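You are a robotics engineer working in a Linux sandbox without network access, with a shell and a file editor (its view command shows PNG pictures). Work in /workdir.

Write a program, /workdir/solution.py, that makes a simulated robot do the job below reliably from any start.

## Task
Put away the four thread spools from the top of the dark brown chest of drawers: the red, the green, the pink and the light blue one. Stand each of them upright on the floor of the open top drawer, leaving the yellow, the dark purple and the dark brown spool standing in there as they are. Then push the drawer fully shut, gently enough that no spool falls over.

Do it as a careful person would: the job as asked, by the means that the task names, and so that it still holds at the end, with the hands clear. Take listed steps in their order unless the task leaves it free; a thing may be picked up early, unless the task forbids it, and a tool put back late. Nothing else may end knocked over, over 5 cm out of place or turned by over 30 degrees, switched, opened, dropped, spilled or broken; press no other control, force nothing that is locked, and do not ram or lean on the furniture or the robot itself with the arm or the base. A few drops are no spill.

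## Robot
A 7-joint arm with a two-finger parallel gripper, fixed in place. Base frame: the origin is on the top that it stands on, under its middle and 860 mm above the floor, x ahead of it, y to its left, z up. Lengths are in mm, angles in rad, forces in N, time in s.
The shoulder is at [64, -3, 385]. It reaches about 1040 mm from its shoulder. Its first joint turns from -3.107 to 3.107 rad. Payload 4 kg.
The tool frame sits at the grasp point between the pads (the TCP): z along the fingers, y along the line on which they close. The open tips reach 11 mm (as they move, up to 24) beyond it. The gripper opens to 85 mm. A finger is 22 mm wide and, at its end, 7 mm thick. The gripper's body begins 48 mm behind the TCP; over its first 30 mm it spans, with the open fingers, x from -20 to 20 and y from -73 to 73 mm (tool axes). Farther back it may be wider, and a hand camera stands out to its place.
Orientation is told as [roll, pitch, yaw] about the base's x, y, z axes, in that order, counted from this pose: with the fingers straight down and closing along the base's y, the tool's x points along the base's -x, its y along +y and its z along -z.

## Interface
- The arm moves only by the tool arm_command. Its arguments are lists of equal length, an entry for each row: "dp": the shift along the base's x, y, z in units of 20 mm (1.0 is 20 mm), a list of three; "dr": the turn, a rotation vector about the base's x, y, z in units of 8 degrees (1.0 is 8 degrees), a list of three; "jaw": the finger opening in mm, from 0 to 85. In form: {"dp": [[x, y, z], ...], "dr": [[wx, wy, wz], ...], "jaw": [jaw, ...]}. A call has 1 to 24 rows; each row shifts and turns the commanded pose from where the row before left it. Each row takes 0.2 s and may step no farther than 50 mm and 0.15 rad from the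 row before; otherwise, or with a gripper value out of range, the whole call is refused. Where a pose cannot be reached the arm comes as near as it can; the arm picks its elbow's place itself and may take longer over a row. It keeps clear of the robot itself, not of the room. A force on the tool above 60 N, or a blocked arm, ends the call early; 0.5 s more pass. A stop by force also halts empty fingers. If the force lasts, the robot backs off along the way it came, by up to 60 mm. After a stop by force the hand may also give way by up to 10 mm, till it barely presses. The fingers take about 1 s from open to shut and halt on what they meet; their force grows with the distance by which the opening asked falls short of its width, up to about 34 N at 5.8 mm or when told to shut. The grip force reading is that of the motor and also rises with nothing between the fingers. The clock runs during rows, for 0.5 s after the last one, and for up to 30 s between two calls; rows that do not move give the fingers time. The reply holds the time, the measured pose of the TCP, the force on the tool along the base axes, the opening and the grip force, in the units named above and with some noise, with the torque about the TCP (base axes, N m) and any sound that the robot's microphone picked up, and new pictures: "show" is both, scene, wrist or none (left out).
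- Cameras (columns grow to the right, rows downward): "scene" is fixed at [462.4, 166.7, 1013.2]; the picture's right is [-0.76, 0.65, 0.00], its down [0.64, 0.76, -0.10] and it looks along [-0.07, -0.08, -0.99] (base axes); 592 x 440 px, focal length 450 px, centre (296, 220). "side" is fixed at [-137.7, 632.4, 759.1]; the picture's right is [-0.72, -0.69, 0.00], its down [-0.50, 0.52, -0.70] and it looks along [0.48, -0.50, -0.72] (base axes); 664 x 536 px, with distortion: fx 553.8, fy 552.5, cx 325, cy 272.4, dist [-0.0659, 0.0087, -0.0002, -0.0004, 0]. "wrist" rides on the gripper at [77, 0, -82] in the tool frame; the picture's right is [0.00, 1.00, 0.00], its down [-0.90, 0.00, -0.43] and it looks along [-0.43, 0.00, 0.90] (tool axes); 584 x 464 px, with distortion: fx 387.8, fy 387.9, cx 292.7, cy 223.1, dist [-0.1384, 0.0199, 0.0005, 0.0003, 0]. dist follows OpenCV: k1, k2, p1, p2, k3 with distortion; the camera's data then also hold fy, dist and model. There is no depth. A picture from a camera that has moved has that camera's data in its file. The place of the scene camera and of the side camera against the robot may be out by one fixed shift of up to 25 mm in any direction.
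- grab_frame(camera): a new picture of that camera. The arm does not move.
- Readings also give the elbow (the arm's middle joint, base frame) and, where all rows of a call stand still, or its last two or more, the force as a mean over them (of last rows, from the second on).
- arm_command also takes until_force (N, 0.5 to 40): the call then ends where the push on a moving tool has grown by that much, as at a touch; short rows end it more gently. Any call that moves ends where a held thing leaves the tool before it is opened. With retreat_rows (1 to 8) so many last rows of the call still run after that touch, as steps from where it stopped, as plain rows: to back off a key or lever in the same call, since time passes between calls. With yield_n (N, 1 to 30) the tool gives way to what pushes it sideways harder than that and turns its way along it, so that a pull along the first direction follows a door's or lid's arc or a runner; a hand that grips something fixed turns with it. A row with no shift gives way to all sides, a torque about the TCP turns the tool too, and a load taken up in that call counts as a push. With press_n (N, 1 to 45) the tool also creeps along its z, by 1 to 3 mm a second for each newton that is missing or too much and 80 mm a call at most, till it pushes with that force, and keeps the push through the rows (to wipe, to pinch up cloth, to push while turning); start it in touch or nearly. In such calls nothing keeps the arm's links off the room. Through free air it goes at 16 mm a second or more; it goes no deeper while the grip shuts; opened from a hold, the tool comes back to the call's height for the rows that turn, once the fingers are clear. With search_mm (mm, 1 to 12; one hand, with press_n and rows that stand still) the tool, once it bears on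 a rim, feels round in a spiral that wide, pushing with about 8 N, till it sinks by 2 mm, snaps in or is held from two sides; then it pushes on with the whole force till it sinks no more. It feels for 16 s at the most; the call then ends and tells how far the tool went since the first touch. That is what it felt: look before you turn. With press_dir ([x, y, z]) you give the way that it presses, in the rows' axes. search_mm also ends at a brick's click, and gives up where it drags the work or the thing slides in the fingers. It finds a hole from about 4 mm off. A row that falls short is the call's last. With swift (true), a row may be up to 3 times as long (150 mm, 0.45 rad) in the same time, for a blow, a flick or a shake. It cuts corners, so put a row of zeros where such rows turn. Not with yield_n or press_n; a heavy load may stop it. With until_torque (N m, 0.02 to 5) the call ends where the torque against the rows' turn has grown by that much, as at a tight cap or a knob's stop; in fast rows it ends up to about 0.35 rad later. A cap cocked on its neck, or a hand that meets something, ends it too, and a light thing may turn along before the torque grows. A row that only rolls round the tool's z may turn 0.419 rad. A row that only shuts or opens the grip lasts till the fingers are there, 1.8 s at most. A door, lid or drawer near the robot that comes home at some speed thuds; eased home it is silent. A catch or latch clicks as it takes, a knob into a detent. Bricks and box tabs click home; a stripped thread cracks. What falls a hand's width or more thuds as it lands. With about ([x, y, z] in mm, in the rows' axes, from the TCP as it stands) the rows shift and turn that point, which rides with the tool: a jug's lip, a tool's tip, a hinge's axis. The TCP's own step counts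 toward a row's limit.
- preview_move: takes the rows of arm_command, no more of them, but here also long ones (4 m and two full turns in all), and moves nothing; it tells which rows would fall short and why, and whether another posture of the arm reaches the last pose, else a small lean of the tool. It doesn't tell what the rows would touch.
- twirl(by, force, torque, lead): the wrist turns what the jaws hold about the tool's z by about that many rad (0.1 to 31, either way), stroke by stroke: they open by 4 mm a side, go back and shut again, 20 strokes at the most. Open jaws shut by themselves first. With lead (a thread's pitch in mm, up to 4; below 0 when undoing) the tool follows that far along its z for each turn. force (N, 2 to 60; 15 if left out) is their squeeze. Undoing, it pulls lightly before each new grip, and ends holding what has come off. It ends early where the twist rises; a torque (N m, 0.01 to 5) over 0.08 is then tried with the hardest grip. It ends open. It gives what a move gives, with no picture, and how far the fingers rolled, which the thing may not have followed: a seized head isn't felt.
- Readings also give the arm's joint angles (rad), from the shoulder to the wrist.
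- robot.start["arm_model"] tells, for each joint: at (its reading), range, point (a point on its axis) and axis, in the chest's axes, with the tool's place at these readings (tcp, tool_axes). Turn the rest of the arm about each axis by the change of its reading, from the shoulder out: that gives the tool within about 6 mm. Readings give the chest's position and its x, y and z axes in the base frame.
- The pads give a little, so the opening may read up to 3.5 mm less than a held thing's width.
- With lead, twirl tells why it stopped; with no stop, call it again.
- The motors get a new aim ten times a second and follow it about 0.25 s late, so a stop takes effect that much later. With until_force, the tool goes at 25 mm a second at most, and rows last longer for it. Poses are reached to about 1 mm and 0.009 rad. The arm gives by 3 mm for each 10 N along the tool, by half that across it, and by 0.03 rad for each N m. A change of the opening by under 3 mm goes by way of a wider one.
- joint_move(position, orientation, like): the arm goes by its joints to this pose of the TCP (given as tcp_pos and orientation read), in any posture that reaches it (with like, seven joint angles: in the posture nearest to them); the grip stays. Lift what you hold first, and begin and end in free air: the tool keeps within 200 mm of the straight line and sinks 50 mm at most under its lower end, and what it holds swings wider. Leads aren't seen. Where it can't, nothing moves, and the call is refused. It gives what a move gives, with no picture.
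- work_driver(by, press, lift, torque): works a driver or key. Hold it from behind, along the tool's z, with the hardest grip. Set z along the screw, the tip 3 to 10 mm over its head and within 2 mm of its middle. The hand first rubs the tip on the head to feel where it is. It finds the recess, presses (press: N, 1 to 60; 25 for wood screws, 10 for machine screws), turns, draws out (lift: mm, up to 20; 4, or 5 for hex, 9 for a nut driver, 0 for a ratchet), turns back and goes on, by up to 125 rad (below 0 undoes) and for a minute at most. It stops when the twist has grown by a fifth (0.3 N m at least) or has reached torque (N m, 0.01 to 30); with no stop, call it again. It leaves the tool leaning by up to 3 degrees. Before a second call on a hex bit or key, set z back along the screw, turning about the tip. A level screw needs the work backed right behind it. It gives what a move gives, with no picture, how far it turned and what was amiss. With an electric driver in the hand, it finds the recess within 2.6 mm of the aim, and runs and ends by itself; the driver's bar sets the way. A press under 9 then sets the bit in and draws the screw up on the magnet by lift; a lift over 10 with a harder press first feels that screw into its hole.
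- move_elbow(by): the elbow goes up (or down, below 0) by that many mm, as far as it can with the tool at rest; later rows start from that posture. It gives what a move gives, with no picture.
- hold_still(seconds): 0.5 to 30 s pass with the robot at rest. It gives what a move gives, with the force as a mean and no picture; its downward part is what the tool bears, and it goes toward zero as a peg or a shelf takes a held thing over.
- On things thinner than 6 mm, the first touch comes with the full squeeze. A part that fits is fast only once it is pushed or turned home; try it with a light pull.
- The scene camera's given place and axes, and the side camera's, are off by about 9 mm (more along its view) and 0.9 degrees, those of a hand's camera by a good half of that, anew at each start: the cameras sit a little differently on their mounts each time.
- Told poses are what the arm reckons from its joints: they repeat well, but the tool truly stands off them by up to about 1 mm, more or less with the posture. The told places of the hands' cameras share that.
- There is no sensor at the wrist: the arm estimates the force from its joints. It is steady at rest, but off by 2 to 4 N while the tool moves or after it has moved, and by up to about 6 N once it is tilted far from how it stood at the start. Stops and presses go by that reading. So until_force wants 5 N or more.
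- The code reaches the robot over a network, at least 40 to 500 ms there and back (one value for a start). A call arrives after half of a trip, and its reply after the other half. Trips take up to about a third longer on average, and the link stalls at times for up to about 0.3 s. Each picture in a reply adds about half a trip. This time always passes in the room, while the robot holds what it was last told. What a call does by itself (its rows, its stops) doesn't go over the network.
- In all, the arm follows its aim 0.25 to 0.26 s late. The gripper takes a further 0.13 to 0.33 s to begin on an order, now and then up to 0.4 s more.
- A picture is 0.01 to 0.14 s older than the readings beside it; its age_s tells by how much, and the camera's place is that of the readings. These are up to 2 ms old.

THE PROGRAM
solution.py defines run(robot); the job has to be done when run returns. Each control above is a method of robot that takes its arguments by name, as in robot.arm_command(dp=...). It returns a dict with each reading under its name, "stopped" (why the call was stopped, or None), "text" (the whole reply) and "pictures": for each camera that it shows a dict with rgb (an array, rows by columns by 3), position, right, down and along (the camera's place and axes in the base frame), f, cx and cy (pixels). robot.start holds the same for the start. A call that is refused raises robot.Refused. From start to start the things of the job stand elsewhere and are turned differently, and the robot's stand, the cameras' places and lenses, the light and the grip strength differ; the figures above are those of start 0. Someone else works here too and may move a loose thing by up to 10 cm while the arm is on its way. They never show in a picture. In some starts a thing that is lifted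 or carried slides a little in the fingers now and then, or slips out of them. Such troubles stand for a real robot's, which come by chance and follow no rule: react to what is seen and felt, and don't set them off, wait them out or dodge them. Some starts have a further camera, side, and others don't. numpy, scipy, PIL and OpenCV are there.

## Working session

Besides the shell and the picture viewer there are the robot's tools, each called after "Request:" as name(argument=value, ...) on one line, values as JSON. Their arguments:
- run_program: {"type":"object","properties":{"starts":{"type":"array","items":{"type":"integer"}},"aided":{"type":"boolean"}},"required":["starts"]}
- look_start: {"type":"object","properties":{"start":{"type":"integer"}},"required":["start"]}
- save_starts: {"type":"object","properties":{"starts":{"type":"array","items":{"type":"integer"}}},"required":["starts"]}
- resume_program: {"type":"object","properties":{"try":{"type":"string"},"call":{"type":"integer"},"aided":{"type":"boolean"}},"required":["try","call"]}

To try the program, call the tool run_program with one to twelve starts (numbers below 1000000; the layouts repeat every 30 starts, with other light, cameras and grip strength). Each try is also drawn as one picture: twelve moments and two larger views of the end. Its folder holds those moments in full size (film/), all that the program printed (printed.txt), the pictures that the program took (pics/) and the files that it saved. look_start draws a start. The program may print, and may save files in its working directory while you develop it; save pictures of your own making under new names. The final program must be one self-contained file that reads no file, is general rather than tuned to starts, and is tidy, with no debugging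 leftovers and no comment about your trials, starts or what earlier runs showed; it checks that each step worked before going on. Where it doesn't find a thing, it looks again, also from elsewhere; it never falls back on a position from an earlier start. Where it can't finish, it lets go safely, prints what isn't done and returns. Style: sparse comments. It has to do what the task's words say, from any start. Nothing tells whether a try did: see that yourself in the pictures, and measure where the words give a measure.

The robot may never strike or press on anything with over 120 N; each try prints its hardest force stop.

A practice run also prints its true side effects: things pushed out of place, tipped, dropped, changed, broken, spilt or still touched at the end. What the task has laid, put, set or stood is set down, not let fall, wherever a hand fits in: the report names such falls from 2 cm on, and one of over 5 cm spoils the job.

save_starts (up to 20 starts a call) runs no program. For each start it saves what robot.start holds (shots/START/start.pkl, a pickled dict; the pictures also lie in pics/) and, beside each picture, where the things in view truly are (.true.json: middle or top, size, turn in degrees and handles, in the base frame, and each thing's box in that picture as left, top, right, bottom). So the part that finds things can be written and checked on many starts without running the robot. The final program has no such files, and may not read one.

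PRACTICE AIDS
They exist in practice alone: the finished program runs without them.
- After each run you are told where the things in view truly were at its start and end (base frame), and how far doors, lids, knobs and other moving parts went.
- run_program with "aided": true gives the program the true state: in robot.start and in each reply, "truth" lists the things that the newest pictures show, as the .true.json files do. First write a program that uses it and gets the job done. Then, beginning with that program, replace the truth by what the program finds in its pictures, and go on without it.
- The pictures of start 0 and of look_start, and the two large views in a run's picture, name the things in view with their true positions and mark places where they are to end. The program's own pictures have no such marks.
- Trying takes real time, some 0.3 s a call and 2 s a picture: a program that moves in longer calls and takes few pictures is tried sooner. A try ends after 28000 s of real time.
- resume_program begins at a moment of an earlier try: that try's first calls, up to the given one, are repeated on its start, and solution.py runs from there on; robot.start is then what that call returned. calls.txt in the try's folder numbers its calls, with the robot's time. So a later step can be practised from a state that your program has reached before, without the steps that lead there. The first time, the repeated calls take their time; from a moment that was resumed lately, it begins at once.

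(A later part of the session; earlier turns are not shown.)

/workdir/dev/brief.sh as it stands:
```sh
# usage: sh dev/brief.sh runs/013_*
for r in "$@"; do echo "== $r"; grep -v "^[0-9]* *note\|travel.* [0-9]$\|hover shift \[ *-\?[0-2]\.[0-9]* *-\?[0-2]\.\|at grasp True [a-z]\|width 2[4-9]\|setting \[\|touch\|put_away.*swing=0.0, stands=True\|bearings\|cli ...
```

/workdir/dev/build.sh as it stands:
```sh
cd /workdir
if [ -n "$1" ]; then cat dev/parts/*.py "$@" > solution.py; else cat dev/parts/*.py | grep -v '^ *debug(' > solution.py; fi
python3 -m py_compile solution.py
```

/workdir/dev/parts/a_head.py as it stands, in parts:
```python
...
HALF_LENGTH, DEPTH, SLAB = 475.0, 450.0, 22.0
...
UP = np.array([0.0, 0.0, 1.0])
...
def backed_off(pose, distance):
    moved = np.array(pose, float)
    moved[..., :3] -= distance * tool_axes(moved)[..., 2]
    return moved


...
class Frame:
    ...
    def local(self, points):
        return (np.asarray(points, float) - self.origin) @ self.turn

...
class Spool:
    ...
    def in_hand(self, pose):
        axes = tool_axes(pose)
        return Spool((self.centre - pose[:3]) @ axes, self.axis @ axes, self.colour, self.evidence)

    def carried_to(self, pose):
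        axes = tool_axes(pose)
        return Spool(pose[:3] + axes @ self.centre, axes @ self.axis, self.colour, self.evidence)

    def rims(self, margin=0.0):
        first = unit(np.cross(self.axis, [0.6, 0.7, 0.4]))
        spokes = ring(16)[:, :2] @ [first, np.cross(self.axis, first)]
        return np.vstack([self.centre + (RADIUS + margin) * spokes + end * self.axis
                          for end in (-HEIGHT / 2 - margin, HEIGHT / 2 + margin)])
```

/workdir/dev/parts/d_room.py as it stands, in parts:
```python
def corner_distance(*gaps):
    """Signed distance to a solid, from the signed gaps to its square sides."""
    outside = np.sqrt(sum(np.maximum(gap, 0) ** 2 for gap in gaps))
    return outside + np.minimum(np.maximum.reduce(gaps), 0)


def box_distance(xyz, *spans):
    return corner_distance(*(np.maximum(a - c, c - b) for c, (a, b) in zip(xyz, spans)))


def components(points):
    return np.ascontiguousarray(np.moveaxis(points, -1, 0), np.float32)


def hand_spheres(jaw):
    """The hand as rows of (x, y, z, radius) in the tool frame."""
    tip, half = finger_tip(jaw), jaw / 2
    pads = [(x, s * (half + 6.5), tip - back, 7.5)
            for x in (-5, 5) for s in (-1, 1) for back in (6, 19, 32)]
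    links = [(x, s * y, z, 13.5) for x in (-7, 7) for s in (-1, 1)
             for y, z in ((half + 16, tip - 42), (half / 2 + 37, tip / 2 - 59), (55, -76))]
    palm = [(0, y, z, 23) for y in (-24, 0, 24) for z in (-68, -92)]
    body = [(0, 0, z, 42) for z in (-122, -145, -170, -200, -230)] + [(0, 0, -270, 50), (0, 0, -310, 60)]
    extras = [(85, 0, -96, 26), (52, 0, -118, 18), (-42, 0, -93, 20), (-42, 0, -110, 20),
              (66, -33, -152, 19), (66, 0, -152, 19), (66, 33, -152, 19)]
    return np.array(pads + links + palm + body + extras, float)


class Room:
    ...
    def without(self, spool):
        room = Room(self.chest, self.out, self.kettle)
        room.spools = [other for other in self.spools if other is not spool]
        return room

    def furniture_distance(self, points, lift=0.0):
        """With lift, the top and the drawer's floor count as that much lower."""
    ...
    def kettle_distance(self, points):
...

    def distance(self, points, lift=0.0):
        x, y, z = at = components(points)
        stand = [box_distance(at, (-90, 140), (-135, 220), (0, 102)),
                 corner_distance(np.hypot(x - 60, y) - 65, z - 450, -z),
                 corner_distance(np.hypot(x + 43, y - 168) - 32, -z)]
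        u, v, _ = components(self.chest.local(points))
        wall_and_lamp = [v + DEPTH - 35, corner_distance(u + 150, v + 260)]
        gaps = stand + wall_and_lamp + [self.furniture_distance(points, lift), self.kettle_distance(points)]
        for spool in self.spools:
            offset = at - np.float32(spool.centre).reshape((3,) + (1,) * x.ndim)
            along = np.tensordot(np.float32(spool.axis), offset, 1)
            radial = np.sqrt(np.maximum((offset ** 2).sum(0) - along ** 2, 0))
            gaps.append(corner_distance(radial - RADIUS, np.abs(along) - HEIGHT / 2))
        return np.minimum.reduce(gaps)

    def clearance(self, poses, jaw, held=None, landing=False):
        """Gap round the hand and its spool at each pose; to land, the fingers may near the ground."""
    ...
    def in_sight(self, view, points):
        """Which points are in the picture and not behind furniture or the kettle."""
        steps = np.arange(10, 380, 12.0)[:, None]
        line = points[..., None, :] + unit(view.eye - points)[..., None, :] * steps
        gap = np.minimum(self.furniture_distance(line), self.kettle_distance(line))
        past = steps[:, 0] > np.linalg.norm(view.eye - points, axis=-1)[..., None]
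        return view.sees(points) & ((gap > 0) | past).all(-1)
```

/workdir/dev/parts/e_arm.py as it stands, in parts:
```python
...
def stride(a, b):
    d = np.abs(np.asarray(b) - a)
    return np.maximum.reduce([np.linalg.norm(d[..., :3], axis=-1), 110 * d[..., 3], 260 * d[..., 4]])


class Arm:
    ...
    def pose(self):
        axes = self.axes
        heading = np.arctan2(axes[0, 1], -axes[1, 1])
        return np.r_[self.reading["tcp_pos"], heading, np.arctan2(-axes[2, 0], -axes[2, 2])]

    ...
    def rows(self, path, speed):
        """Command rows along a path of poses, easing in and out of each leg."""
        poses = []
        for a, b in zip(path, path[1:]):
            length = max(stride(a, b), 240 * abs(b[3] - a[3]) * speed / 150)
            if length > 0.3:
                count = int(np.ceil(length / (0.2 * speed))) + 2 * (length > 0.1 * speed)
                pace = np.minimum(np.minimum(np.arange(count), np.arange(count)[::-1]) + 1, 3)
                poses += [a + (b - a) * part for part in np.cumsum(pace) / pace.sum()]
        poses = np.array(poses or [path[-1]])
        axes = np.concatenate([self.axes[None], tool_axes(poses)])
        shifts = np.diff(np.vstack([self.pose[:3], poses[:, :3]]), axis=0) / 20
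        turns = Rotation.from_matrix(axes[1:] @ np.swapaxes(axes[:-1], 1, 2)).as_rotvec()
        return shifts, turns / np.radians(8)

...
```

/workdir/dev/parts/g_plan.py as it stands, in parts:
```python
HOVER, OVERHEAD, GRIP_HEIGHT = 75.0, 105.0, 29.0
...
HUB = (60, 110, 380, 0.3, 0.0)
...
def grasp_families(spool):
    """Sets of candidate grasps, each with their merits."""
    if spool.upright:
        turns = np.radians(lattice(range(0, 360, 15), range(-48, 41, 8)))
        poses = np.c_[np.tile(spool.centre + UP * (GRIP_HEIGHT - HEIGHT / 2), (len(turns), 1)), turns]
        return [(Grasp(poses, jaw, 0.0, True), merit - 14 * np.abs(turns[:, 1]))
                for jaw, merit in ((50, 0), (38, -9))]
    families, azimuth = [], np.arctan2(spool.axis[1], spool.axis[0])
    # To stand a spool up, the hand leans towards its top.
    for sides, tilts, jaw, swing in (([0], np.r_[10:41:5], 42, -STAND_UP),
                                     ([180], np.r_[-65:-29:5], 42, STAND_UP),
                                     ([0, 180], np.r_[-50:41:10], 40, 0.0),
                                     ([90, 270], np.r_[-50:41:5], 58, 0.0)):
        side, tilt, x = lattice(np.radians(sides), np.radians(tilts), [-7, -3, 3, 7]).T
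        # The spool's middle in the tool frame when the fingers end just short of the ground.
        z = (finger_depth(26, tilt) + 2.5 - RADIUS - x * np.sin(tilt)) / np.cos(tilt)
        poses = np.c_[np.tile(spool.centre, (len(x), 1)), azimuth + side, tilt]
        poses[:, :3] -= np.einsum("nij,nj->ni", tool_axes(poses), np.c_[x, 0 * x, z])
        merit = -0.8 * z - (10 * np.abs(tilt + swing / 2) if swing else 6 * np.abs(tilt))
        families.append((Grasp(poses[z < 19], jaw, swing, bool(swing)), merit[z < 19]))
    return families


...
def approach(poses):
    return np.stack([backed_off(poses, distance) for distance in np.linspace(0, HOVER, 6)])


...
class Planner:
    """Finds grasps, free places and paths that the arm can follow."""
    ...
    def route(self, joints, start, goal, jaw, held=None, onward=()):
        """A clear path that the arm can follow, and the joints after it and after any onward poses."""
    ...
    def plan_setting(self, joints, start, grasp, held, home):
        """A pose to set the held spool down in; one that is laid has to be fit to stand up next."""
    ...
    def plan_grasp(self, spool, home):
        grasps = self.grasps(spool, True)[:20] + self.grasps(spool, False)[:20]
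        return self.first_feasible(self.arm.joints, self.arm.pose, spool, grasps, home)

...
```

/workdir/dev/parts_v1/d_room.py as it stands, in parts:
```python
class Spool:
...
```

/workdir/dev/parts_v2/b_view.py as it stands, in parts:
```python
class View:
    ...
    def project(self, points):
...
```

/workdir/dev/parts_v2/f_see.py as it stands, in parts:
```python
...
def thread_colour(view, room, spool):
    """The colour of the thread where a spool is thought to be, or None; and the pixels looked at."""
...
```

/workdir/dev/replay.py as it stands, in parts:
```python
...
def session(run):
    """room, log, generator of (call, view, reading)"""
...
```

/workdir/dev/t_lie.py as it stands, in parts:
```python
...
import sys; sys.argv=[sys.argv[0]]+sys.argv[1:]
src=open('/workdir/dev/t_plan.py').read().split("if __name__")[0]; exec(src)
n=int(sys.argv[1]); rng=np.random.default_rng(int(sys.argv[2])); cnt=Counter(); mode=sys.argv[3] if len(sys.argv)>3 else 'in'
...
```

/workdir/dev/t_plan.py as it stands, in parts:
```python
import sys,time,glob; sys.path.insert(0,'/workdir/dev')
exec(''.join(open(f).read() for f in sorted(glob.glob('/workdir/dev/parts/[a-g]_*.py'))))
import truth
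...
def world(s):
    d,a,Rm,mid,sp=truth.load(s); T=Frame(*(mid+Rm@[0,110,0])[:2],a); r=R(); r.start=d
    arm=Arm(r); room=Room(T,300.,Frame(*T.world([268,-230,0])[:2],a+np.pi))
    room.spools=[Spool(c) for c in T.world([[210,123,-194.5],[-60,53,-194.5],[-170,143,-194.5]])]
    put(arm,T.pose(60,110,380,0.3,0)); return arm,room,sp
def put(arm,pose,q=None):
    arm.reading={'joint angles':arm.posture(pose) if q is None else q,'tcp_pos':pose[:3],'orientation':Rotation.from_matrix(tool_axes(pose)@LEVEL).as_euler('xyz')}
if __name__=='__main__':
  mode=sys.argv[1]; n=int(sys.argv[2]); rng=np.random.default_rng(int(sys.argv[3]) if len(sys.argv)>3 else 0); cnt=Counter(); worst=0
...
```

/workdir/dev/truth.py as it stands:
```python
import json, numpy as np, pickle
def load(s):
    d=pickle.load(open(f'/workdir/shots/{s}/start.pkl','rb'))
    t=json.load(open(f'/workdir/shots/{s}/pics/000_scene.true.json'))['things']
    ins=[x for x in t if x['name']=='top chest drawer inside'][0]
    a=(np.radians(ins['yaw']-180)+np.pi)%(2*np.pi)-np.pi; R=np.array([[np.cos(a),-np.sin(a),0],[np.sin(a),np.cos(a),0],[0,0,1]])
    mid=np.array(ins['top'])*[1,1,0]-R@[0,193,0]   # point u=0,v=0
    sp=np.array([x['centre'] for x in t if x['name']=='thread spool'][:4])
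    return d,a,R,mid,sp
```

View /tmp/a.png

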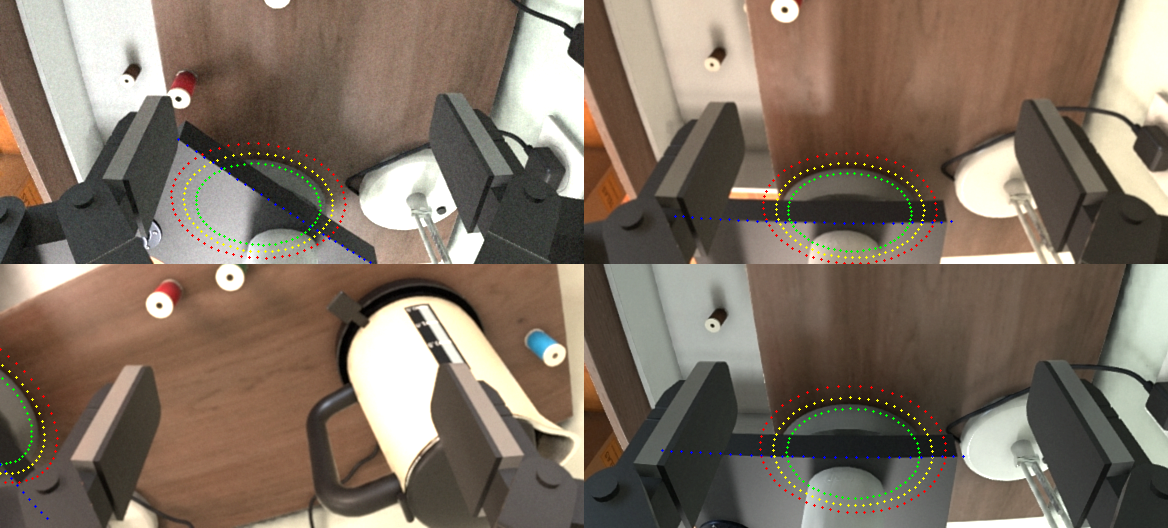

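```bash
cd /workdir && python3 - <<'E'
def sub(path, old, new):
    s=open(path).read(); assert s.count(old)==1,(path,old,s.count(old)); open(path,'w').write(s.replace(old,new))
D,E_,G=['dev/parts/'+n for n in ('d_room.py','e_arm.py','g_plan.py')]
sub(D,'''        x, y, z = at = components(points)
        stand = [box_distance(at, (-90, 140), (-135, 220), (0, 102)),
                 corner_distance(np.hypot(x - 60, y) - 65, z - 450, -z),
                 corner_distance(np.hypot(x + 43, y - 168) - 32, -z)]
        u, v, _ = components(self.chest.local(points))
        wall_and_lamp = [v + DEPTH - 35, corner_distance(u + 150, v + 260)]
        gaps = stand + wall_and_lamp + [self.furniture_distance(points, lift), self.kettle_distance(points)]
''','''        at, (u, v, _) = components(points), components(self.chest.local(points))
        wall, lamp = v + DEPTH - 35, corner_distance(u + 150, v + 260)
        gaps = [wall, lamp, self.solid_distance(points, lift)]
''')
sub(D,"reshape((3,) + (1,) * x.ndim)","reshape((3,) + (1,) * u.ndim)")
sub(D,'''    def distance(self, points''','''    def solid_distance(self, points, lift=0.0):
        return np.minimum.reduce([self.furniture_distance(points, lift), self.kettle_distance(points),
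                                  stand_distance(points)])

    def distance(self, points''')
sub(D,'''def hand_spheres(jaw):''','''def stand_distance(points):
    """Distance to the robot's foot, plate, column and mast."""
    x, y, z = at = components(points)
    return np.minimum.reduce([corner_distance(np.hypot(x, y) - 115, z - 70, -z),
                              box_distance(at, (-90, 123), (-135, 219), (68, 104)),
                              corner_distance(np.hypot(x - 60, y) - 65, z - 450, 70 - z),
                              corner_distance(np.hypot(x + 43, y - 168) - 32, 70 - z)])


def hand_spheres(jaw):''')
sub(D,'''not behind furniture or the kettle."""''','''not behind something solid."""''')
sub(D,'''        gap = np.minimum(self.furniture_distance(line), self.kettle_distance(line))
''','')
sub(D,'((gap > 0) | past)','((self.solid_distance(line) > 0) | past)')
sub(E_,'length = max(stride(a, b), 240 * abs(b[3] - a[3]) * speed / 150)','length = max(stride(a, b), 1.6 * speed * np.linalg.norm(b[3:] - a[3:]))')
sub(G,'range(-48, 41, 8)','range(-56, 41, 8)')
E
cat > dev/t_all.py <<'E'
import sys
src=open('/workdir/dev/t_plan.py').read().split("if __name__")[0]; exec(src)
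rng=np.random.default_rng(1)
for s in range(int(sys.argv[1]),30,2):
    arm,room,sp=world(s); P=Planner(arm,room); T=room.chest; o=[]
    xs=[Spool(p*[1,1,0]+UP*22.5+np.r_[rng.normal(0,1.5,2),0]) for p in sp[:4]]; room.spools+=xs
    for x in sorted(xs,key=lambda x:-T.local(x.centre)[1]):
        put(arm,T.pose(*HUB)); g=P.plan_grasp(x,None)
        if g is None: o.append('FAIL%s'%T.local(x.centre).round()); continue
        gap=room.without(x).clearance(approach(g.pose),g.jaw,landing=True).min()
        hover=backed_off(g.pose,HOVER); _,q=P.route(arm.joints,arm.pose,hover,g.jaw,onward=[g.pose,hover]); held=x.in_hand(g.pose)
        p=Planner(arm,room.without(x)).plan_setting(q,hover,g,held,None); x.centre=held.carried_to(p).centre
        o.append('%d/%d/%.0f'%(round(np.degrees(g.pose[4])),g.jaw,gap))
    print(s,o,flush=True)
E
(timeout 560 python3 -u dev/t_all.py 1 > /tmp/all1.txt 2>&1 &); timeout 560 python3 -u dev/t_all.py 0; sleep 8; cat /tmp/all1.txt
```

```text
0 ['0/50/35', '0/50/35', '-8/50/26', '0/50/29']
2 ['0/50/30', '0/50/11', '0/50/29', '0/50/29']
4 ['24/50/26', '0/50/29', '0/50/29', '0/50/5']
6 ['0/50/31', '0/50/29', '0/50/29', '24/50/14']
8 ['-8/50/32', '16/50/13', '-8/50/28', '8/50/10']
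10 ['0/50/29', '0/50/34', '8/50/27', '16/50/28']
12 ['0/50/33', '8/50/25', '8/50/28', '0/50/29']
14 ['0/50/33', '0/50/29', '0/50/23', '0/50/26']
16 ['0/50/34', '0/50/29', '0/50/26', '0/50/29']
18 ['0/50/32', '-8/50/29', '0/50/29', '0/50/29']
20 ['0/50/35', '16/50/27', '0/50/29', '0/50/29']
22 ['40/50/25', '0/50/26', '0/50/28', '16/50/22']
24 ['0/50/35', '0/50/29', '0/50/29', '0/50/29']
26 ['0/50/35', '0/50/30', '0/50/30', '0/50/29']
28 ['0/50/30', '0/50/9', '0/50/29', '0/50/29']
1 ['0/50/29', '0/50/29', '-8/50/28', '0/50/29']
3 ['0/50/29', '0/50/29', '0/50/16', '0/50/28']
5 ['0/50/28', '-8/50/28', '16/50/26', '0/50/29']
7 ['0/50/35', '0/50/34', '0/50/29', '0/50/29']
9 ['0/50/27', '0/50/29', '0/50/27', '8/50/28']
11 ['0/50/28', '0/50/29', '0/50/29', '-8/50/15']
13 ['0/50/35', '0/50/31', '0/50/29', '8/50/28']
15 ['0/50/29', '0/50/29', '0/50/29', '8/50/28']
17 ['0/50/31', '8/50/25', '0/50/28', '-8/50/16']
19 ['0/50/27', '24/50/28', '0/50/14', '16/50/8']
21 ['8/50/34', '0/50/29', '0/50/27', '8/50/27']
23 ['0/50/31', '-8/50/28', '0/50/23', '0/50/29']
25 ['0/50/35', '8/50/28', '0/50/29', '0/50/29']
27 ['8/50/26', '0/50/29', '0/50/29', '0/50/28']
29 ['0/50/32', '-8/50/28', '0/50/29', '0/50/29']
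```

```bash
cd /workdir && sh dev/build.sh dev/rec.py
```

```text
(no output)
```

Request:
run_program(starts=[52,36,62,64,65,79,86,89,81,72])

```text
start 52: the program ran to its end; ended at 237 s after 103 calls; force stops 0; side effects: none; picture: runs/014_start52/film.png
truly, at the start (base frame, mm): thread spool middle [121.0, 234.0, 23.0], turned 123.0 degrees; top chest drawer inside top [76.0, 349.0, -217.0], turned -135.0 degrees; thread spool middle [548.0, 448.0, 23.0], turned -25.0 degrees; thread spool middle [458.0, 468.0, 23.0], turned -17.0 degrees; thread spool middle [299.0, 241.0, 23.0], turned 8.0 degrees; top chest drawer middle [31.0, 393.0, -169.0], slid to 300.0 (shut 0.0, open 343.0); kettle switch middle [379.0, 346.0, 38.0], turned to 0.0 degrees (shut 0.0, open 14.0); kettle lid middle [484.0, 314.0, 215.0], turned to -0.0 degrees (shut 0.0, open 82.0); kettle middle [464.0, 295.0, 114.0], turned -135.0 degrees
truly, at the end (base frame, mm): thread spool middle [253.0, 163.0, -195.0], turned 92.0 degrees; thread spool middle [168.0, 143.0, -195.0], turned -71.0 degrees; thread spool middle [327.0, 237.0, -195.0], turned -13.0 degrees; thread spool middle [477.0, 386.0, -195.0], turned 23.0 degrees; top chest drawer middle [243.0, 181.0, -169.0], slid to -0.0 (shut 0.0, open 343.0); kettle switch middle [379.0, 346.0, 38.0], turned to 0.0 degrees (shut 0.0, open 14.0); kettle middle [464.0, 295.0, 114.0], turned -135.0 degrees; thread spool middle [125.0, 59.0, -195.0], turned -165.0 degrees; kettle base middle [486.0, 317.0, 12.0], turned -135.0 degrees; kettle lid middle [484.0, 314.0, 215.0], turned to -0.0 degrees (shut 0.0, open 82.0); thread spool middle [267.0, 73.0, -195.0], turned 33.0 degrees; desk lamp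 cord middle [264.0, -55.0, 38.0]; thread spool middle [408.0, 313.0, -195.0], turned 50.0 degrees
truly, parts that move: top chest drawer slides from 0 (shut) to 343 (open) mm: 300 at the start, -0 to 300 on the way, -0 at the end; kettle switch turns from 0 (shut) to 14 (open) degrees: 0 at the start, 0 to 0 on the way, 0 at the end; kettle lid turns from 0 (shut) to 82 (open) degrees: -0 at the start, -0 to -0 on the way, -0 at the end
The spools stand in the drawer, and it is shut.

start 36: the program ran to its end; ended at 234 s after 98 calls; force stops 0; side effects: none; picture: runs/014_start36/film.png
truly, at the start (base frame, mm): thread spool middle [339.0, 43.0, 23.0], turned -83.0 degrees; top chest drawer inside top [350.0, 193.0, -217.0], turned 180.0 degrees; thread spool middle [442.0, -111.0, 23.0], turned 111.0 degrees; thread spool middle [461.0, 12.0, 23.0], turned 113.0 degrees; thread spool middle [332.0, 91.0, 23.0], turned -111.0 degrees; top chest drawer middle [350.0, 256.0, -169.0], slid to 300.0 (shut 0.0, open 343.0); kettle base plug middle [420.0, -338.0, 140.0], turned 180.0 degrees; kettle lid middle [614.0, -121.0, 215.0], turned to -0.0 degrees (shut 0.0, open 82.0); desk lamp plug middle [270.0, -338.0, 140.0], turned 180.0 degrees; kettle middle [586.0, -120.0, 114.0], turned 180.0 degrees; kettle base cord middle [478.0, -286.0, 23.0]; kettle base middle [618.0, -120.0, 12.0], turned 180.0 degrees; kettle switch middle [562.0, -24.0, 38.0], turned to 0.0 degrees (shut 0.0, open 14.0); desk lamp cord middle [198.0, -226.0, 38.0]
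truly, at the end (base frame, mm): thread spool middle [344.0, -67.0, -195.0], turned -69.0 degrees; thread spool middle [494.0, -141.0, -195.0], turned 66.0 degrees; thread spool middle [658.0, -67.0, -195.0], turned 172.0 degrees; thread spool middle [434.0, -67.0, -195.0], turned -107.0 degrees; top chest drawer middle [350.0, -44.0, -169.0], slid to -0.0 (shut 0.0, open 343.0); kettle switch middle [562.0, -24.0, 38.0], turned to 0.0 degrees (shut 0.0, open 14.0); kettle middle [586.0, -120.0, 114.0], turned 180.0 degrees; thread spool middle [180.0, -47.0, -195.0], turned 150.0 degrees; kettle base middle [618.0, -120.0, 12.0], turned 180.0 degrees; kettle lid middle [614.0, -121.0, 215.0], turned to -0.0 degrees (shut 0.0, open 82.0); thread spool middle [290.0, -137.0, -195.0], turned -12.0 degrees; desk lamp cord middle [198.0, -226.0, 38.0]; thread spool middle [560.0, -67.0, -195.0], turned 5.0 degrees
truly, parts that move: top chest drawer slides from 0 (shut) to 343 (open) mm: 300 at the start, -0 to 300 on the way, -0 at the end; kettle lid turns from 0 (shut) to 82 (open) degrees: -0 at the start, -0 to -0 on the way, -0 at the end; kettle switch turns from 0 (shut) to 14 (open) degrees: 0 at the start, 0 to 0 on the way, 0 at the end; middle chest drawer slides from 0 (shut) to 343 (open) mm: 0 at the start, 0 to 0 on the way, 0 at the end
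The spools stand in the drawer, and it is shut.

start 62: the program ran to its end; ended at 305 s after 142 calls; force stops 0; side effects: none; picture: runs/014_start62/film.png
truly, at the start (base frame, mm): thread spool middle [341.0, 434.0, 23.0], turned -121.0 degrees; top chest drawer inside top [111.0, 384.0, -217.0], turned -135.0 degrees; thread spool middle [319.0, 264.0, 23.0], turned 67.0 degrees; thread spool middle [416.0, 431.0, 23.0], turned -79.0 degrees; thread spool middle [315.0, 150.0, 23.0], turned 91.0 degrees; top chest drawer middle [66.0, 429.0, -169.0], slid to 300.0 (shut 0.0, open 343.0); kettle lid middle [520.0, 349.0, 215.0], turned to -0.0 degrees (shut 0.0, open 82.0); kettle middle [500.0, 330.0, 114.0], turned -135.0 degrees; kettle switch middle [414.0, 381.0, 38.0], turned to 0.0 degrees (shut 0.0, open 14.0); kettle base middle [522.0, 352.0, 12.0], turned -135.0 degrees; kettle base plug middle [536.0, 58.0, 140.0], turned -135.0 degrees; kettle base cord middle [540.0, 136.0, 23.0]; desk lamp plug middle [430.0, -48.0, 140.0], turned -135.0 degrees; desk lamp cord middle [300.0, -20.0, 38.0]
truly, at the end (base frame, mm): thread spool middle [352.0, 263.0, -195.0], turned -104.0 degrees; thread spool middle [535.0, 403.0, -195.0], turned 173.0 degrees; thread spool middle [290.0, 200.0, -195.0], turned -95.0 degrees; thread spool middle [204.0, 179.0, -195.0], turned 73.0 degrees; top chest drawer middle [279.0, 216.0, -169.0], slid to -0.0 (shut 0.0, open 343.0); kettle switch middle [414.0, 381.0, 38.0], turned to 0.0 degrees (shut 0.0, open 14.0); kettle middle [500.0, 330.0, 114.0], turned -135.0 degrees; thread spool middle [160.0, 94.0, -195.0], turned -165.0 degrees; kettle base middle [522.0, 352.0, 12.0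], turned -135.0 degrees; kettle lid middle [520.0, 349.0, 215.0], turned to -0.0 degrees (shut 0.0, open 82.0); thread spool middle [302.0, 108.0, -195.0], turned 33.0 degrees; desk lamp cord middle [300.0, -20.0, 38.0]; thread spool middle [443.0, 349.0, -195.0], turned 50.0 degrees
truly, parts that move: top chest drawer slides from 0 (shut) to 343 (open) mm: 300 at the start, -0 to 300 on the way, -0 at the end; kettle lid turns from 0 (shut) to 82 (open) degrees: -0 at the start, -0 to -0 on the way, -0 at the end; kettle switch turns from 0 (shut) to 14 (open) degrees: 0 at the start, 0 to 0 on the way, 0 at the end; middle chest drawer slides from 0 (shut) to 343 (open) mm: 0 at the start, 0 to 0 on the way, 0 at the end; desk lamp switch slides from 0 (shut) to 2 (open) mm: -0 at the start, -0 to -0 on the way, -0 at the end
The green spool slipped out of the fingers.
The pink spool slipped out of the fingers.
The spools stand in the drawer, and it is shut.

start 64: the program ran to its end; ended at 301 s after 143 calls; force stops 0; side effects: none; picture: runs/014_start64/film.png
truly, at the start (base frame, mm): thread spool middle [552.0, 66.0, 23.0], turned -161.0 degrees; top chest drawer inside top [350.0, 193.0, -217.0], turned 180.0 degrees; thread spool middle [764.0, -110.0, 23.0], turned -177.0 degrees; thread spool middle [699.0, 48.0, 23.0], turned -116.0 degrees; thread spool middle [498.0, 35.0, 23.0], turned -122.0 degrees; top chest drawer middle [350.0, 256.0, -169.0], slid to 300.0 (shut 0.0, open 343.0); kettle lid middle [615.0, -121.0, 215.0], turned to -0.0 degrees (shut 0.0, open 82.0); kettle middle [587.0, -120.0, 114.0], turned -180.0 degrees; kettle base plug middle [420.0, -338.0, 140.0], turned -180.0 degrees; kettle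 switch middle [563.0, -23.0, 38.0], turned to 0.0 degrees (shut 0.0, open 14.0); kettle base middle [618.0, -120.0, 12.0], turned -180.0 degrees; kettle base cord middle [478.0, -286.0, 23.0]; desk lamp plug middle [270.0, -338.0, 140.0], turned -180.0 degrees
truly, at the end (base frame, mm): thread spool middle [435.0, -65.0, -195.0], turned -161.0 degrees; thread spool middle [490.0, 7.0, -195.0], turned -83.0 degrees; thread spool middle [345.0, -64.0, -195.0], turned -98.0 degrees; thread spool middle [661.0, -63.0, -195.0], turned -173.0 degrees; top chest drawer middle [350.0, -44.0, -169.0], slid to -0.0 (shut 0.0, open 343.0); kettle switch middle [563.0, -23.0, 38.0], turned to 0.0 degrees (shut 0.0, open 14.0); kettle middle [587.0, -120.0, 114.0], turned -180.0 degrees; thread spool middle [180.0, -47.0, -195.0], turned 150.0 degrees; kettle base middle [618.0, -120.0, 12.0], turned -180.0 degrees; kettle lid middle [615.0, -121.0, 215.0], turned to -0.0 degrees (shut 0.0, open 82.0); thread spool middle [290.0, -137.0, -195.0], turned -12.0 degrees; thread spool middle [560.0, -67.0, -195.0], turned 5.0 degrees; desk lamp cord middle [198.0, -226.0, 38.0]
truly, parts that move: top chest drawer slides from 0 (shut) to 343 (open) mm: 300 at the start, -0 to 300 on the way, -0 at the end; kettle lid turns from 0 (shut) to 82 (open) degrees: -0 at the start, -0 to -0 on the way, -0 at the end; kettle switch turns from 0 (shut) to 14 (open) degrees: 0 at the start, 0 to 0 on the way, 0 at the end
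The light blue spool slipped out of the fingers.
The green spool slipped out of the fingers.
The spools stand in the drawer, and it is shut.

start 65: the program ran to its end; ended at 332 s after 156 calls; force stops 0; side effects: none; picture: runs/014_start65/film.png
truly, at the start (base frame, mm): thread spool middle [330.0, 261.0, 23.0], turned -103.0 degrees; top chest drawer inside top [111.0, 384.0, -217.0], turned -135.0 degrees; thread spool middle [175.0, 208.0, 23.0], turned 129.0 degrees; thread spool middle [542.0, 581.0, 23.0], turned -21.0 degrees; thread spool middle [234.0, 281.0, 23.0], turned 16.0 degrees; top chest drawer middle [66.0, 429.0, -169.0], slid to 300.0 (shut 0.0, open 343.0); kettle lid middle [520.0, 349.0, 215.0], turned to -0.0 degrees (shut 0.0, open 82.0); kettle middle [500.0, 330.0, 114.0], turned -135.0 degrees; kettle switch middle [414.0, 381.0, 38.0], turned to 0.0 degrees (shut 0.0, open 14.0); kettle base middle [522.0, 352.0, 12.0], turned -135.0 degrees; kettle base plug middle [536.0, 58.0, 140.0], turned -135.0 degrees; kettle base cord middle [540.0, 136.0, 23.0]; desk lamp plug middle [430.0, -48.0, 140.0], turned -135.0 degrees; desk lamp cord middle [300.0, -20.0, 38.0]
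truly, at the end (base frame, mm): thread spool middle [533.0, 399.0, -195.0], turned -119.0 degrees; thread spool middle [354.0, 264.0, -195.0], turned 157.0 degrees; thread spool middle [289.0, 198.0, -195.0], turned -41.0 degrees; thread spool middle [439.0, 279.0, -195.0], turned 53.0 degrees; top chest drawer middle [279.0, 216.0, -169.0], slid to -0.0 (shut 0.0, open 343.0); kettle switch middle [414.0, 381.0, 38.0], turned to 0.0 degrees (shut 0.0, open 14.0); kettle middle [500.0, 330.0, 114.0], turned -135.0 degrees; thread spool middle [160.0, 94.0, -195.0], turned -165.0 degrees; kettle base middle [522.0, 352.0, 12.0], turned -135.0 degrees; kettle lid middle [520.0, 349.0, 215.0], turned to -0.0 degrees (shut 0.0, open 82.0); thread spool middle [302.0, 108.0, -195.0], turned 33.0 degrees; thread spool middle [443.0, 349.0, -195.0], turned 50.0 degrees; desk lamp cord middle [300.0, -20.0, 38.0]
truly, parts that move: top chest drawer slides from 0 (shut) to 343 (open) mm: 300 at the start, -0 to 300 on the way, -0 at the end; kettle lid turns from 0 (shut) to 82 (open) degrees: -0 at the start, -0 to -0 on the way, -0 at the end; kettle switch turns from 0 (shut) to 14 (open) degrees: 0 at the start, 0 to 0 on the way, 0 at the end; middle chest drawer slides from 0 (shut) to 343 (open) mm: 0 at the start, 0 to 0 on the way, 0 at the end; desk lamp switch slides from 0 (shut) to 2 (open) mm: -0 at the start, -0 to -0 on the way, -0 at the end
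The pink spool slipped out of the fingers.
The light blue spool slipped out of the fingers.
The spools stand in the drawer, and it is shut.

start 79: the program ran to its end; ended at 285 s after 144 calls; force stops 0; side effects: none; picture: runs/014_start79/film.png
truly, at the start (base frame, mm): thread spool middle [363.0, 458.0, 23.0], turned -157.0 degrees; top chest drawer inside top [111.0, 384.0, -217.0], turned -135.0 degrees; thread spool middle [370.0, 385.0, 23.0], turned -40.0 degrees; thread spool middle [593.0, 476.0, 23.0], turned 64.0 degrees; thread spool middle [165.0, 209.0, 23.0], turned 35.0 degrees; top chest drawer middle [66.0, 429.0, -169.0], slid to 300.0 (shut 0.0, open 343.0)
truly, at the end (base frame, mm): thread spool middle [351.0, 261.0, -195.0], turned -143.0 degrees; thread spool middle [267.0, 198.0, -195.0], turned -25.0 degrees; thread spool middle [531.0, 402.0, -195.0], turned 138.0 degrees; thread spool middle [101.0, 140.0, 23.0], turned 37.0 degrees; top chest drawer middle [279.0, 216.0, -169.0], slid to -0.0 (shut 0.0, open 343.0); kettle switch middle [414.0, 381.0, 38.0], turned to 0.0 degrees (shut 0.0, open 14.0); kettle middle [500.0, 330.0, 114.0], turned -135.0 degrees; kettle base middle [522.0, 352.0, 12.0], turned -135.0 degrees; kettle lid middle [520.0, 349.0, 215.0], turned to -0.0 degrees (shut 0.0, open 82.0); thread spool middle [443.0, 349.0, -195.0], turned 50.0 degrees; thread spool middle [160.0, 94.0, -195.0], turned -165.0 degrees; thread spool middle [302.0, 108.0, -195.0], turned 33.0 degrees
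truly, parts that move: top chest drawer slides from 0 (shut) to 343 (open) mm: 300 at the start, -0 to 300 on the way, -0 at the end; kettle lid turns from 0 (shut) to 82 (open) degrees: -0 at the start, -0 to -0 on the way, -0 at the end; kettle switch turns from 0 (shut) to 14 (open) degrees: 0 at the start, 0 to 0 on the way, 0 at the end; middle chest drawer slides from 0 (shut) to 343 (open) mm: 0 at the start, 0 to 0 on the way, 0 at the end
Not done: the pink spool was not found. The drawer is shut.

start 86: the program ran to its end; ended at 245 s after 118 calls; force stops 0; side effects: none; picture: runs/014_start86/film.png
truly, at the start (base frame, mm): thread spool middle [284.0, 283.0, 23.0], turned -57.0 degrees; top chest drawer inside top [111.0, 384.0, -217.0], turned -135.0 degrees; thread spool middle [351.0, 438.0, 23.0], turned 50.0 degrees; thread spool middle [474.0, 555.0, 23.0], turned 118.0 degrees; thread spool middle [217.0, 293.0, 23.0], turned -53.0 degrees; top chest drawer middle [66.0, 429.0, -169.0], slid to 300.0 (shut 0.0, open 343.0); kettle lid middle [520.0, 349.0, 215.0], turned to -0.0 degrees (shut 0.0, open 82.0); kettle switch middle [414.0, 381.0, 38.0], turned to 0.0 degrees (shut 0.0, open 14.0); kettle middle [500.0, 330.0, 114.0], turned -135.0 degrees; kettle base middle [522.0, 352.0, 12.0], turned -135.0 degrees; kettle base plug middle [536.0, 58.0, 140.0], turned -135.0 degrees; kettle base cord middle [540.0, 136.0, 23.0]; desk lamp plug middle [430.0, -48.0, 140.0], turned -135.0 degrees
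truly, at the end (base frame, mm): thread spool middle [206.0, 173.0, -195.0], turned -152.0 degrees; thread spool middle [355.0, 260.0, -195.0], turned 64.0 degrees; thread spool middle [290.0, 197.0, -195.0], turned 143.0 degrees; thread spool middle [533.0, 397.0, -195.0], turned 38.0 degrees; top chest drawer middle [279.0, 216.0, -169.0], slid to -0.0 (shut 0.0, open 343.0); kettle switch middle [414.0, 381.0, 38.0], turned to 0.0 degrees (shut 0.0, open 14.0); kettle middle [500.0, 330.0, 114.0], turned -135.0 degrees; thread spool middle [160.0, 94.0, -195.0], turned -165.0 degrees; kettle base middle [522.0, 352.0, 12.0], turned -135.0 degrees; kettle lid middle [520.0, 349.0, 215.0], turned to -0.0 degrees (shut 0.0, open 82.0); thread spool middle [302.0, 108.0, -195.0], turned 33.0 degrees; desk lamp cord middle [300.0, -20.0, 38.0]; thread spool middle [443.0, 349.0, -195.0], turned 50.0 degrees
truly, parts that move: top chest drawer slides from 0 (shut) to 343 (open) mm: 300 at the start, -0 to 300 on the way, -0 at the end; kettle lid turns from 0 (shut) to 82 (open) degrees: -0 at the start, -0 to -0 on the way, -0 at the end; kettle switch turns from 0 (shut) to 14 (open) degrees: 0 at the start, 0 to 0 on the way, 0 at the end; middle chest drawer slides from 0 (shut) to 343 (open) mm: 0 at the start, 0 to 0 on the way, 0 at the end
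The light blue spool slipped out of the fingers.
The spools stand in the drawer, and it is shut.

start 89: the program ran to its end; ended at 201 s after 89 calls; force stops 0; side effects: none; picture: runs/014_start89/film.png
truly, at the start (base frame, mm): thread spool middle [331.0, -221.0, 23.0], turned -5.0 degrees; top chest drawer inside top [384.0, -111.0, -217.0], turned 135.0 degrees; thread spool middle [238.0, -250.0, 23.0], turned 69.0 degrees; thread spool middle [572.0, -527.0, 23.0], turned -153.0 degrees; thread spool middle [177.0, -262.0, 23.0], turned 93.0 degrees; top chest drawer middle [429.0, -66.0, -169.0], slid to 300.0 (shut 0.0, open 343.0); kettle lid middle [349.0, -520.0, 215.0], turned to -0.0 degrees (shut 0.0, open 82.0); kettle middle [330.0, -500.0, 114.0], turned 135.0 degrees; kettle base plug middle [58.0, -536.0, 140.0], turned 135.0 degrees; kettle switch middle [381.0, -414.0, 38.0], turned to 0.0 degrees (shut 0.0, open 14.0); kettle base middle [352.0, -522.0, 12.0], turned 135.0 degrees; kettle base cord middle [136.0, -540.0, 23.0]; desk lamp plug middle [-48.0, -430.0, 140.0], turned 135.0 degrees; desk lamp cord middle [-20.0, -300.0, 38.0]
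truly, at the end (base frame, mm): thread spool middle [261.0, -355.0, -195.0], turned -6.0 degrees; thread spool middle [421.0, -514.0, -195.0], turned 83.0 degrees; thread spool middle [197.0, -291.0, -195.0], turned -157.0 degrees; thread spool middle [176.0, -206.0, -195.0], turned 113.0 degrees; top chest drawer middle [216.0, -279.0, -169.0], slid to -0.0 (shut 0.0, open 343.0); kettle switch middle [381.0, -414.0, 38.0], turned to 0.0 degrees (shut 0.0, open 14.0); kettle middle [330.0, -500.0, 114.0], turned 135.0 degrees; thread spool middle [94.0, -161.0, -195.0], turned 105.0 degrees; kettle base middle [352.0, -522.0, 12.0], turned 135.0 degrees; kettle lid middle [349.0, -520.0, 215.0], turned to -0.0 degrees (shut 0.0, open 82.0); thread spool middle [108.0, -302.0, -195.0], turned -57.0 degrees; desk lamp cord middle [-20.0, -300.0, 38.0]; thread spool middle [349.0, -443.0, -195.0], turned -40.0 degrees
truly, parts that move: top chest drawer slides from 0 (shut) to 343 (open) mm: 300 at the start, -0 to 300 on the way, -0 at the end; kettle lid turns from 0 (shut) to 82 (open) degrees: -0 at the start, -0 to -0 on the way, -0 at the end; kettle switch turns from 0 (shut) to 14 (open) degrees: 0 at the start, 0 to 0 on the way, 0 at the end; middle chest drawer slides from 0 (shut) to 343 (open) mm: 0 at the start, 0 to 0 on the way, 0 at the end; desk lamp switch slides from 0 (shut) to 2 (open) mm: -0 at the start, -0 to -0 on the way, -0 at the end
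The spools stand in the drawer, and it is shut.

start 81: the program ran to its end; ended at 214 s after 102 calls; force stops 0; side effects: none; picture: runs/014_start81/film.png
truly, at the start (base frame, mm): thread spool middle [255.0, 93.0, 23.0], turned 114.0 degrees; top chest drawer inside top [350.0, 193.0, -217.0], turned 180.0 degrees; thread spool middle [390.0, -47.0, 23.0], turned -37.0 degrees; thread spool middle [770.0, -15.0, 23.0], turned 174.0 degrees; thread spool middle [264.0, -90.0, 23.0], turned 69.0 degrees; top chest drawer middle [350.0, 256.0, -169.0], slid to 300.0 (shut 0.0, open 343.0); kettle switch middle [562.0, -24.0, 38.0], turned to 0.0 degrees (shut 0.0, open 14.0); kettle middle [586.0, -120.0, 114.0], turned 180.0 degrees; kettle lid middle [614.0, -121.0, 215.0], turned to -0.0 degrees (shut 0.0, open 82.0); kettle base middle [618.0, -120.0, 12.0], turned 180.0 degrees; kettle base cord middle [478.0, -286.0, 23.0]; thread spool middle [560.0, 233.0, -195.0], turned 5.0 degrees; desk lamp cord middle [198.0, -226.0, 38.0]; thread spool middle [290.0, 163.0, -195.0], turned -12.0 degrees
truly, at the end (base frame, mm): thread spool middle [435.0, -67.0, -195.0], turned 114.0 degrees; thread spool middle [345.0, -66.0, -195.0], turned -52.0 degrees; thread spool middle [657.0, -66.0, -195.0], turned -137.0 degrees; thread spool middle [268.0, -21.0, -195.0], turned 70.0 degrees; top chest drawer middle [350.0, -44.0, -169.0], slid to -0.0 (shut 0.0, open 343.0); kettle switch middle [562.0, -24.0, 38.0], turned to 0.0 degrees (shut 0.0, open 14.0); kettle middle [586.0, -120.0, 114.0], turned 180.0 degrees; thread spool middle [180.0, -47.0, -195.0], turned 150.0 degrees; kettle base middle [618.0, -120.0, 12.0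], turned 180.0 degrees; kettle lid middle [614.0, -121.0, 215.0], turned to -0.0 degrees (shut 0.0, open 82.0); thread spool middle [290.0, -137.0, -195.0], turned -12.0 degrees; thread spool middle [560.0, -67.0, -195.0], turned 5.0 degrees; desk lamp cord middle [198.0, -226.0, 38.0]
truly, parts that move: top chest drawer slides from 0 (shut) to 343 (open) mm: 300 at the start, -0 to 300 on the way, -0 at the end; kettle switch turns from 0 (shut) to 14 (open) degrees: 0 at the start, 0 to 0 on the way, 0 at the end; kettle lid turns from 0 (shut) to 82 (open) degrees: -0 at the start, -0 to -0 on the way, -0 at the end
The spools stand in the drawer, and it is shut.

start 72: the program ran to its end; ended at 197 s after 91 calls; force stops 0; side effects: none; picture: runs/014_start72/film.png
truly, at the start (base frame, mm): thread spool middle [365.0, -171.0, 23.0], turned 162.0 degrees; top chest drawer inside top [350.0, 193.0, -217.0], turned 180.0 degrees; thread spool middle [487.0, 93.0, 23.0], turned -157.0 degrees; thread spool middle [540.0, 32.0, 23.0], turned -11.0 degrees; thread spool middle [290.0, -98.0, 23.0], turned -136.0 degrees; top chest drawer middle [350.0, 256.0, -169.0], slid to 300.0 (shut 0.0, open 343.0)
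truly, at the end (base frame, mm): thread spool middle [661.0, -63.0, -195.0], turned 133.0 degrees; thread spool middle [434.0, -64.0, -195.0], turned -142.0 degrees; thread spool middle [346.0, -64.0, -195.0], turned 7.0 degrees; thread spool middle [269.0, -18.0, -195.0], turned -142.0 degrees; top chest drawer middle [350.0, -44.0, -169.0], slid to -0.0 (shut 0.0, open 343.0); kettle switch middle [562.0, -24.0, 38.0], turned to 0.0 degrees (shut 0.0, open 14.0); kettle middle [586.0, -120.0, 114.0], turned 180.0 degrees; thread spool middle [180.0, -47.0, -195.0], turned 150.0 degrees; kettle base middle [618.0, -120.0, 12.0], turned 180.0 degrees; kettle lid middle [614.0, -121.0, 215.0], turned to -0.0 degrees (shut 0.0, open 82.0); thread spool middle [290.0, -137.0, -195.0], turned -12.0 degrees; thread spool middle [560.0, -67.0, -195.0], turned 5.0 degrees; desk lamp cord middle [198.0, -226.0, 38.0]
truly, parts that move: top chest drawer slides from 0 (shut) to 343 (open) mm: 300 at the start, -0 to 300 on the way, -0 at the end; kettle lid turns from 0 (shut) to 82 (open) degrees: -0 at the start, -0 to -0 on the way, -0 at the end; kettle switch turns from 0 (shut) to 14 (open) degrees: 0 at the start, 0 to 0 on the way, 0 at the end; middle chest drawer slides from 0 (shut) to 343 (open) mm: 0 at the start, 0 to 0 on the way, 0 at the end
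The spools stand in the drawer, and it is shut.
```

```bash
cd /workdir && sh dev/brief.sh runs/014_start79 runs/014_start62 runs/014_start64 runs/014_start65 runs/014_start86 | grep -v "recover\|heard" | sed 's/STOP arm_command stopped in row/STOP/; s/: the held thing.*measured on//' | cut -c1-130
```

```text
== runs/014_start79
34 vacated pink[163, 209, 22]
50 travel [470.92 600.34 250.     1.58   0.  ] None
50 regroup
52 travel [470.92 600.34 250.     1.58   0.  ] None
66 travel [-137.31  360.22  130.      1.78    0.2 ] None
66 regroup
68 travel [-137.31  360.22  130.      1.78    0.2 ] None
68 search [green[368, 386, 22], light blue[592, 476, 22], red[136, 473, -194]]
115 travel [-137.31  360.22  130.      1.78    0.2 ] None
115 regroup
117 travel [-137.31  360.22  130.      1.78    0.2 ] None
129 travel [470.92 600.34 250.     1.58   0.  ] None
129 regroup
131 travel [470.92 600.34 250.     1.58   0.  ] None
135 search [red[137, 473, -194], green[54, 410, -194], light blue[317, 614, -194]]
142   push 0.3 True  [0.7, -0.1, -0.9]
== runs/014_start62
58 STOP 9e [321.3, 612.5, 48.1]
58   lost near green[322, 607, 54]
70 search [pink[316, 151, 22], red[142, 477, -194], light blue[79, 414, -194], green[322, 592, -194]]
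93 search [pink[316, 151, 22], red[142, 477, -194], light blue[79, 414, -194], green[324, 617, -194]]
104 STOP 16 [21.5, 361.3, -26.1]
104   lost near pink[26, 357, 20]
112 search [red[142, 477, -194], light blue[80, 414, -194], green[324, 617, -194], pink[26, 355, -194]]
134 search [red[143, 478, -194], light blue[80, 414, -194], green[325, 618, -194], pink[-6, 393, -194]]
140   push 1.4 True  [-0.2, 2.2, -2.4]
== runs/014_start64
42 STOP 15 [346.6, 236.8, -32.4]
42   lost near light blue[346, 237, -7]
52 search [pink[500, 37, 22], green[766, -108, 22], red[438, 238, -194], light blue[349, 238, -194]]
95 STOP 14 [460.7, 214.1, 180.4]
95   lost near green[495, 177, 173]
103 search [red[438, 238, -194], light blue[347, 238, -194], pink[664, 240, -194], green[526, 148, -203]@-0.80]
103 put_away green[526, 148, -203]@-0.80 ([ 531.71231773,  153.76729902, -188.74668255,    0.76579633,    0.34906585]), jaw=58, sw
110   width 45.2
118 put_away green[394, 164, -203]@0.53 ([ 394.35636619,  163.60854337, -188.73289642,    0.53      ,    0.52359878]), jaw=42, swi
137 search [red[438, 238, -194], light blue[347, 238, -194], pink[664, 239, -194], green[492, 310, -194]]
141   push 0.1 True  [-0.6, -0.8, -1.0]
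== runs/014_start65
20 travel [472.2  600.94 250.     1.59   0.  ] None
20 regroup
22 travel [472.2  600.94 250.     1.59   0.  ] None
34 search [light blue[541, 582, 22], green[174, 208, 22], pink[233, 281, 22], red[329, 261, 22]]
44 STOP 7e [141.2, 473.6, -10.3]
44   lost near pink[142, 469, -5]
48 travel [ 90.38 459.49 290.     1.09  -0.1 ] None
48 regroup
58 search [light blue[540, 582, 22], green[174, 208, 22], red[329, 261, 22], pink[150, 453, -194]]
83 STOP 8e [106.8, 408.8, 103.1]
83   lost near light blue[147, 423, 96]
95 search [green[174, 208, 22], red[329, 261, 22], pink[139, 474, -194], light blue[162, 431, -194]]
105 vacated pink[139, 474, -194]
127 vacated dark purple[89, 320, -194]
148 search [light blue[76, 411, -194], green[141, 477, -194], pink[226, 492, -194], red[320, 612, -194], dark purple[89, 321, -194
154   push 1.3 True  [-3.1, 1.2, -1.3]
== runs/014_start86
18 vacated green[353, 436, 22]
24 search [red[285, 281, 22], light blue[476, 553, 22], pink[218, 292, 22], green[285, 385, 22]]
47 STOP 9e [475.1, 552.9, 102.9]
47   lost near light blue[475, 553, 76]
57 search [red[285, 281, 22], pink[218, 292, 22], green[144, 472, -194], light blue[478, 553, 22]]
110 search [green[143, 471, -194], light blue[79, 408, -194], pink[322, 607, -194], red[-5, 384, -194]]
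116   push 4.0 True  [-1.9, 2.3, -1.9]
```

```bash
cd /workdir && cat > /tmp/v.py <<'E'
exec(open('/workdir/dev/replay.py').read())
out=[]
room,L,gen=session('/workdir/runs/014_start65')
for i,v,r in gen:
    if i in (105,127):
        im=v.rgb[...,::-1].copy(); c=np.array([139,474,-194.5] if i==105 else [89,320,-194.5])
        cv2.polylines(im,[cv2.convexHull(v.project(Spool(c).rims()).astype(np.int32))],True,(0,0,255),1); out.append(im)
        print(i,thread_colour(v,room,Spool(c)))
room,L,gen=session('/workdir/runs/014_start79'); c=np.array([101,140,22.5]); best=[]
for i,v,r in gen:
    if 34<=i<70:
        print(i,v.eye.round(),thread_colour(v,room,Spool(c)),room.in_sight(v,c+UP*22.5),v.project(c[None]).round()); 
        im=v.rgb[...,::-1].copy(); cv2.polylines(im,[cv2.convexHull(v.project(Spool(c).rims()).astype(np.int32))],True,(0,0,255),1); best.append((thread_colour(v,room,Spool(c))[1],i,im))
best.sort(key=lambda e:-e[0]); out+=[b[2] for b in best[:2]]
cv2.imwrite('/tmp/a.png',np.vstack([np.hstack(out[:2]),np.hstack(out[2:4])]))
E
python3 /tmp/v.py
```

```text
105 (None, np.float64(1391.690246133638))
127 (None, 0)
34 [288. 243. 139.] ('pink', np.float64(1366.5217648107807)) False [[378. 300.]]
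36 [121. 519. 376.] (None, 0) False [[427. 394.]]
38 [314. 630. 383.] (None, 0) False [[609. 414.]]
40 [581. 500. 408.] (None, 0) False [[234. 604.]]
42 [500. 398. 474.] ('pink', np.float64(281.06038430614)) False [[195. 448.]]
44 [416. 350. 410.] ('pink', np.float64(319.0831760416946)) False [[236. 352.]]
46 [309. 501. 416.] ('pink', np.float64(340.5142781424794)) False [[ 30. 303.]]
48 [319. 292. 311.] ('pink', np.float64(564.4862554327857)) False [[247. 341.]]
50 [216. 462. 312.] (None, 0) False [[-36. 161.]]
54 [700. 373. 416.] (None, 0) False [[332. 615.]]
56 [500. 218. 382.] ('pink', np.float64(378.92551626181273)) True [[204. 381.]]
58 [127. 472. 168.] (None, 0) False [[590. 452.]]
60 [221. 563. 183.] (None, 0) False [[563. 650.]]
62 [333. 673. 191.] (None, 0) False [[602. 976.]]
64 [177. 709. 149.] (None, 0) False [[-155.  409.]]
66 [-20. 541. 148.] (None, 0) False [[ 86. 440.]]
```

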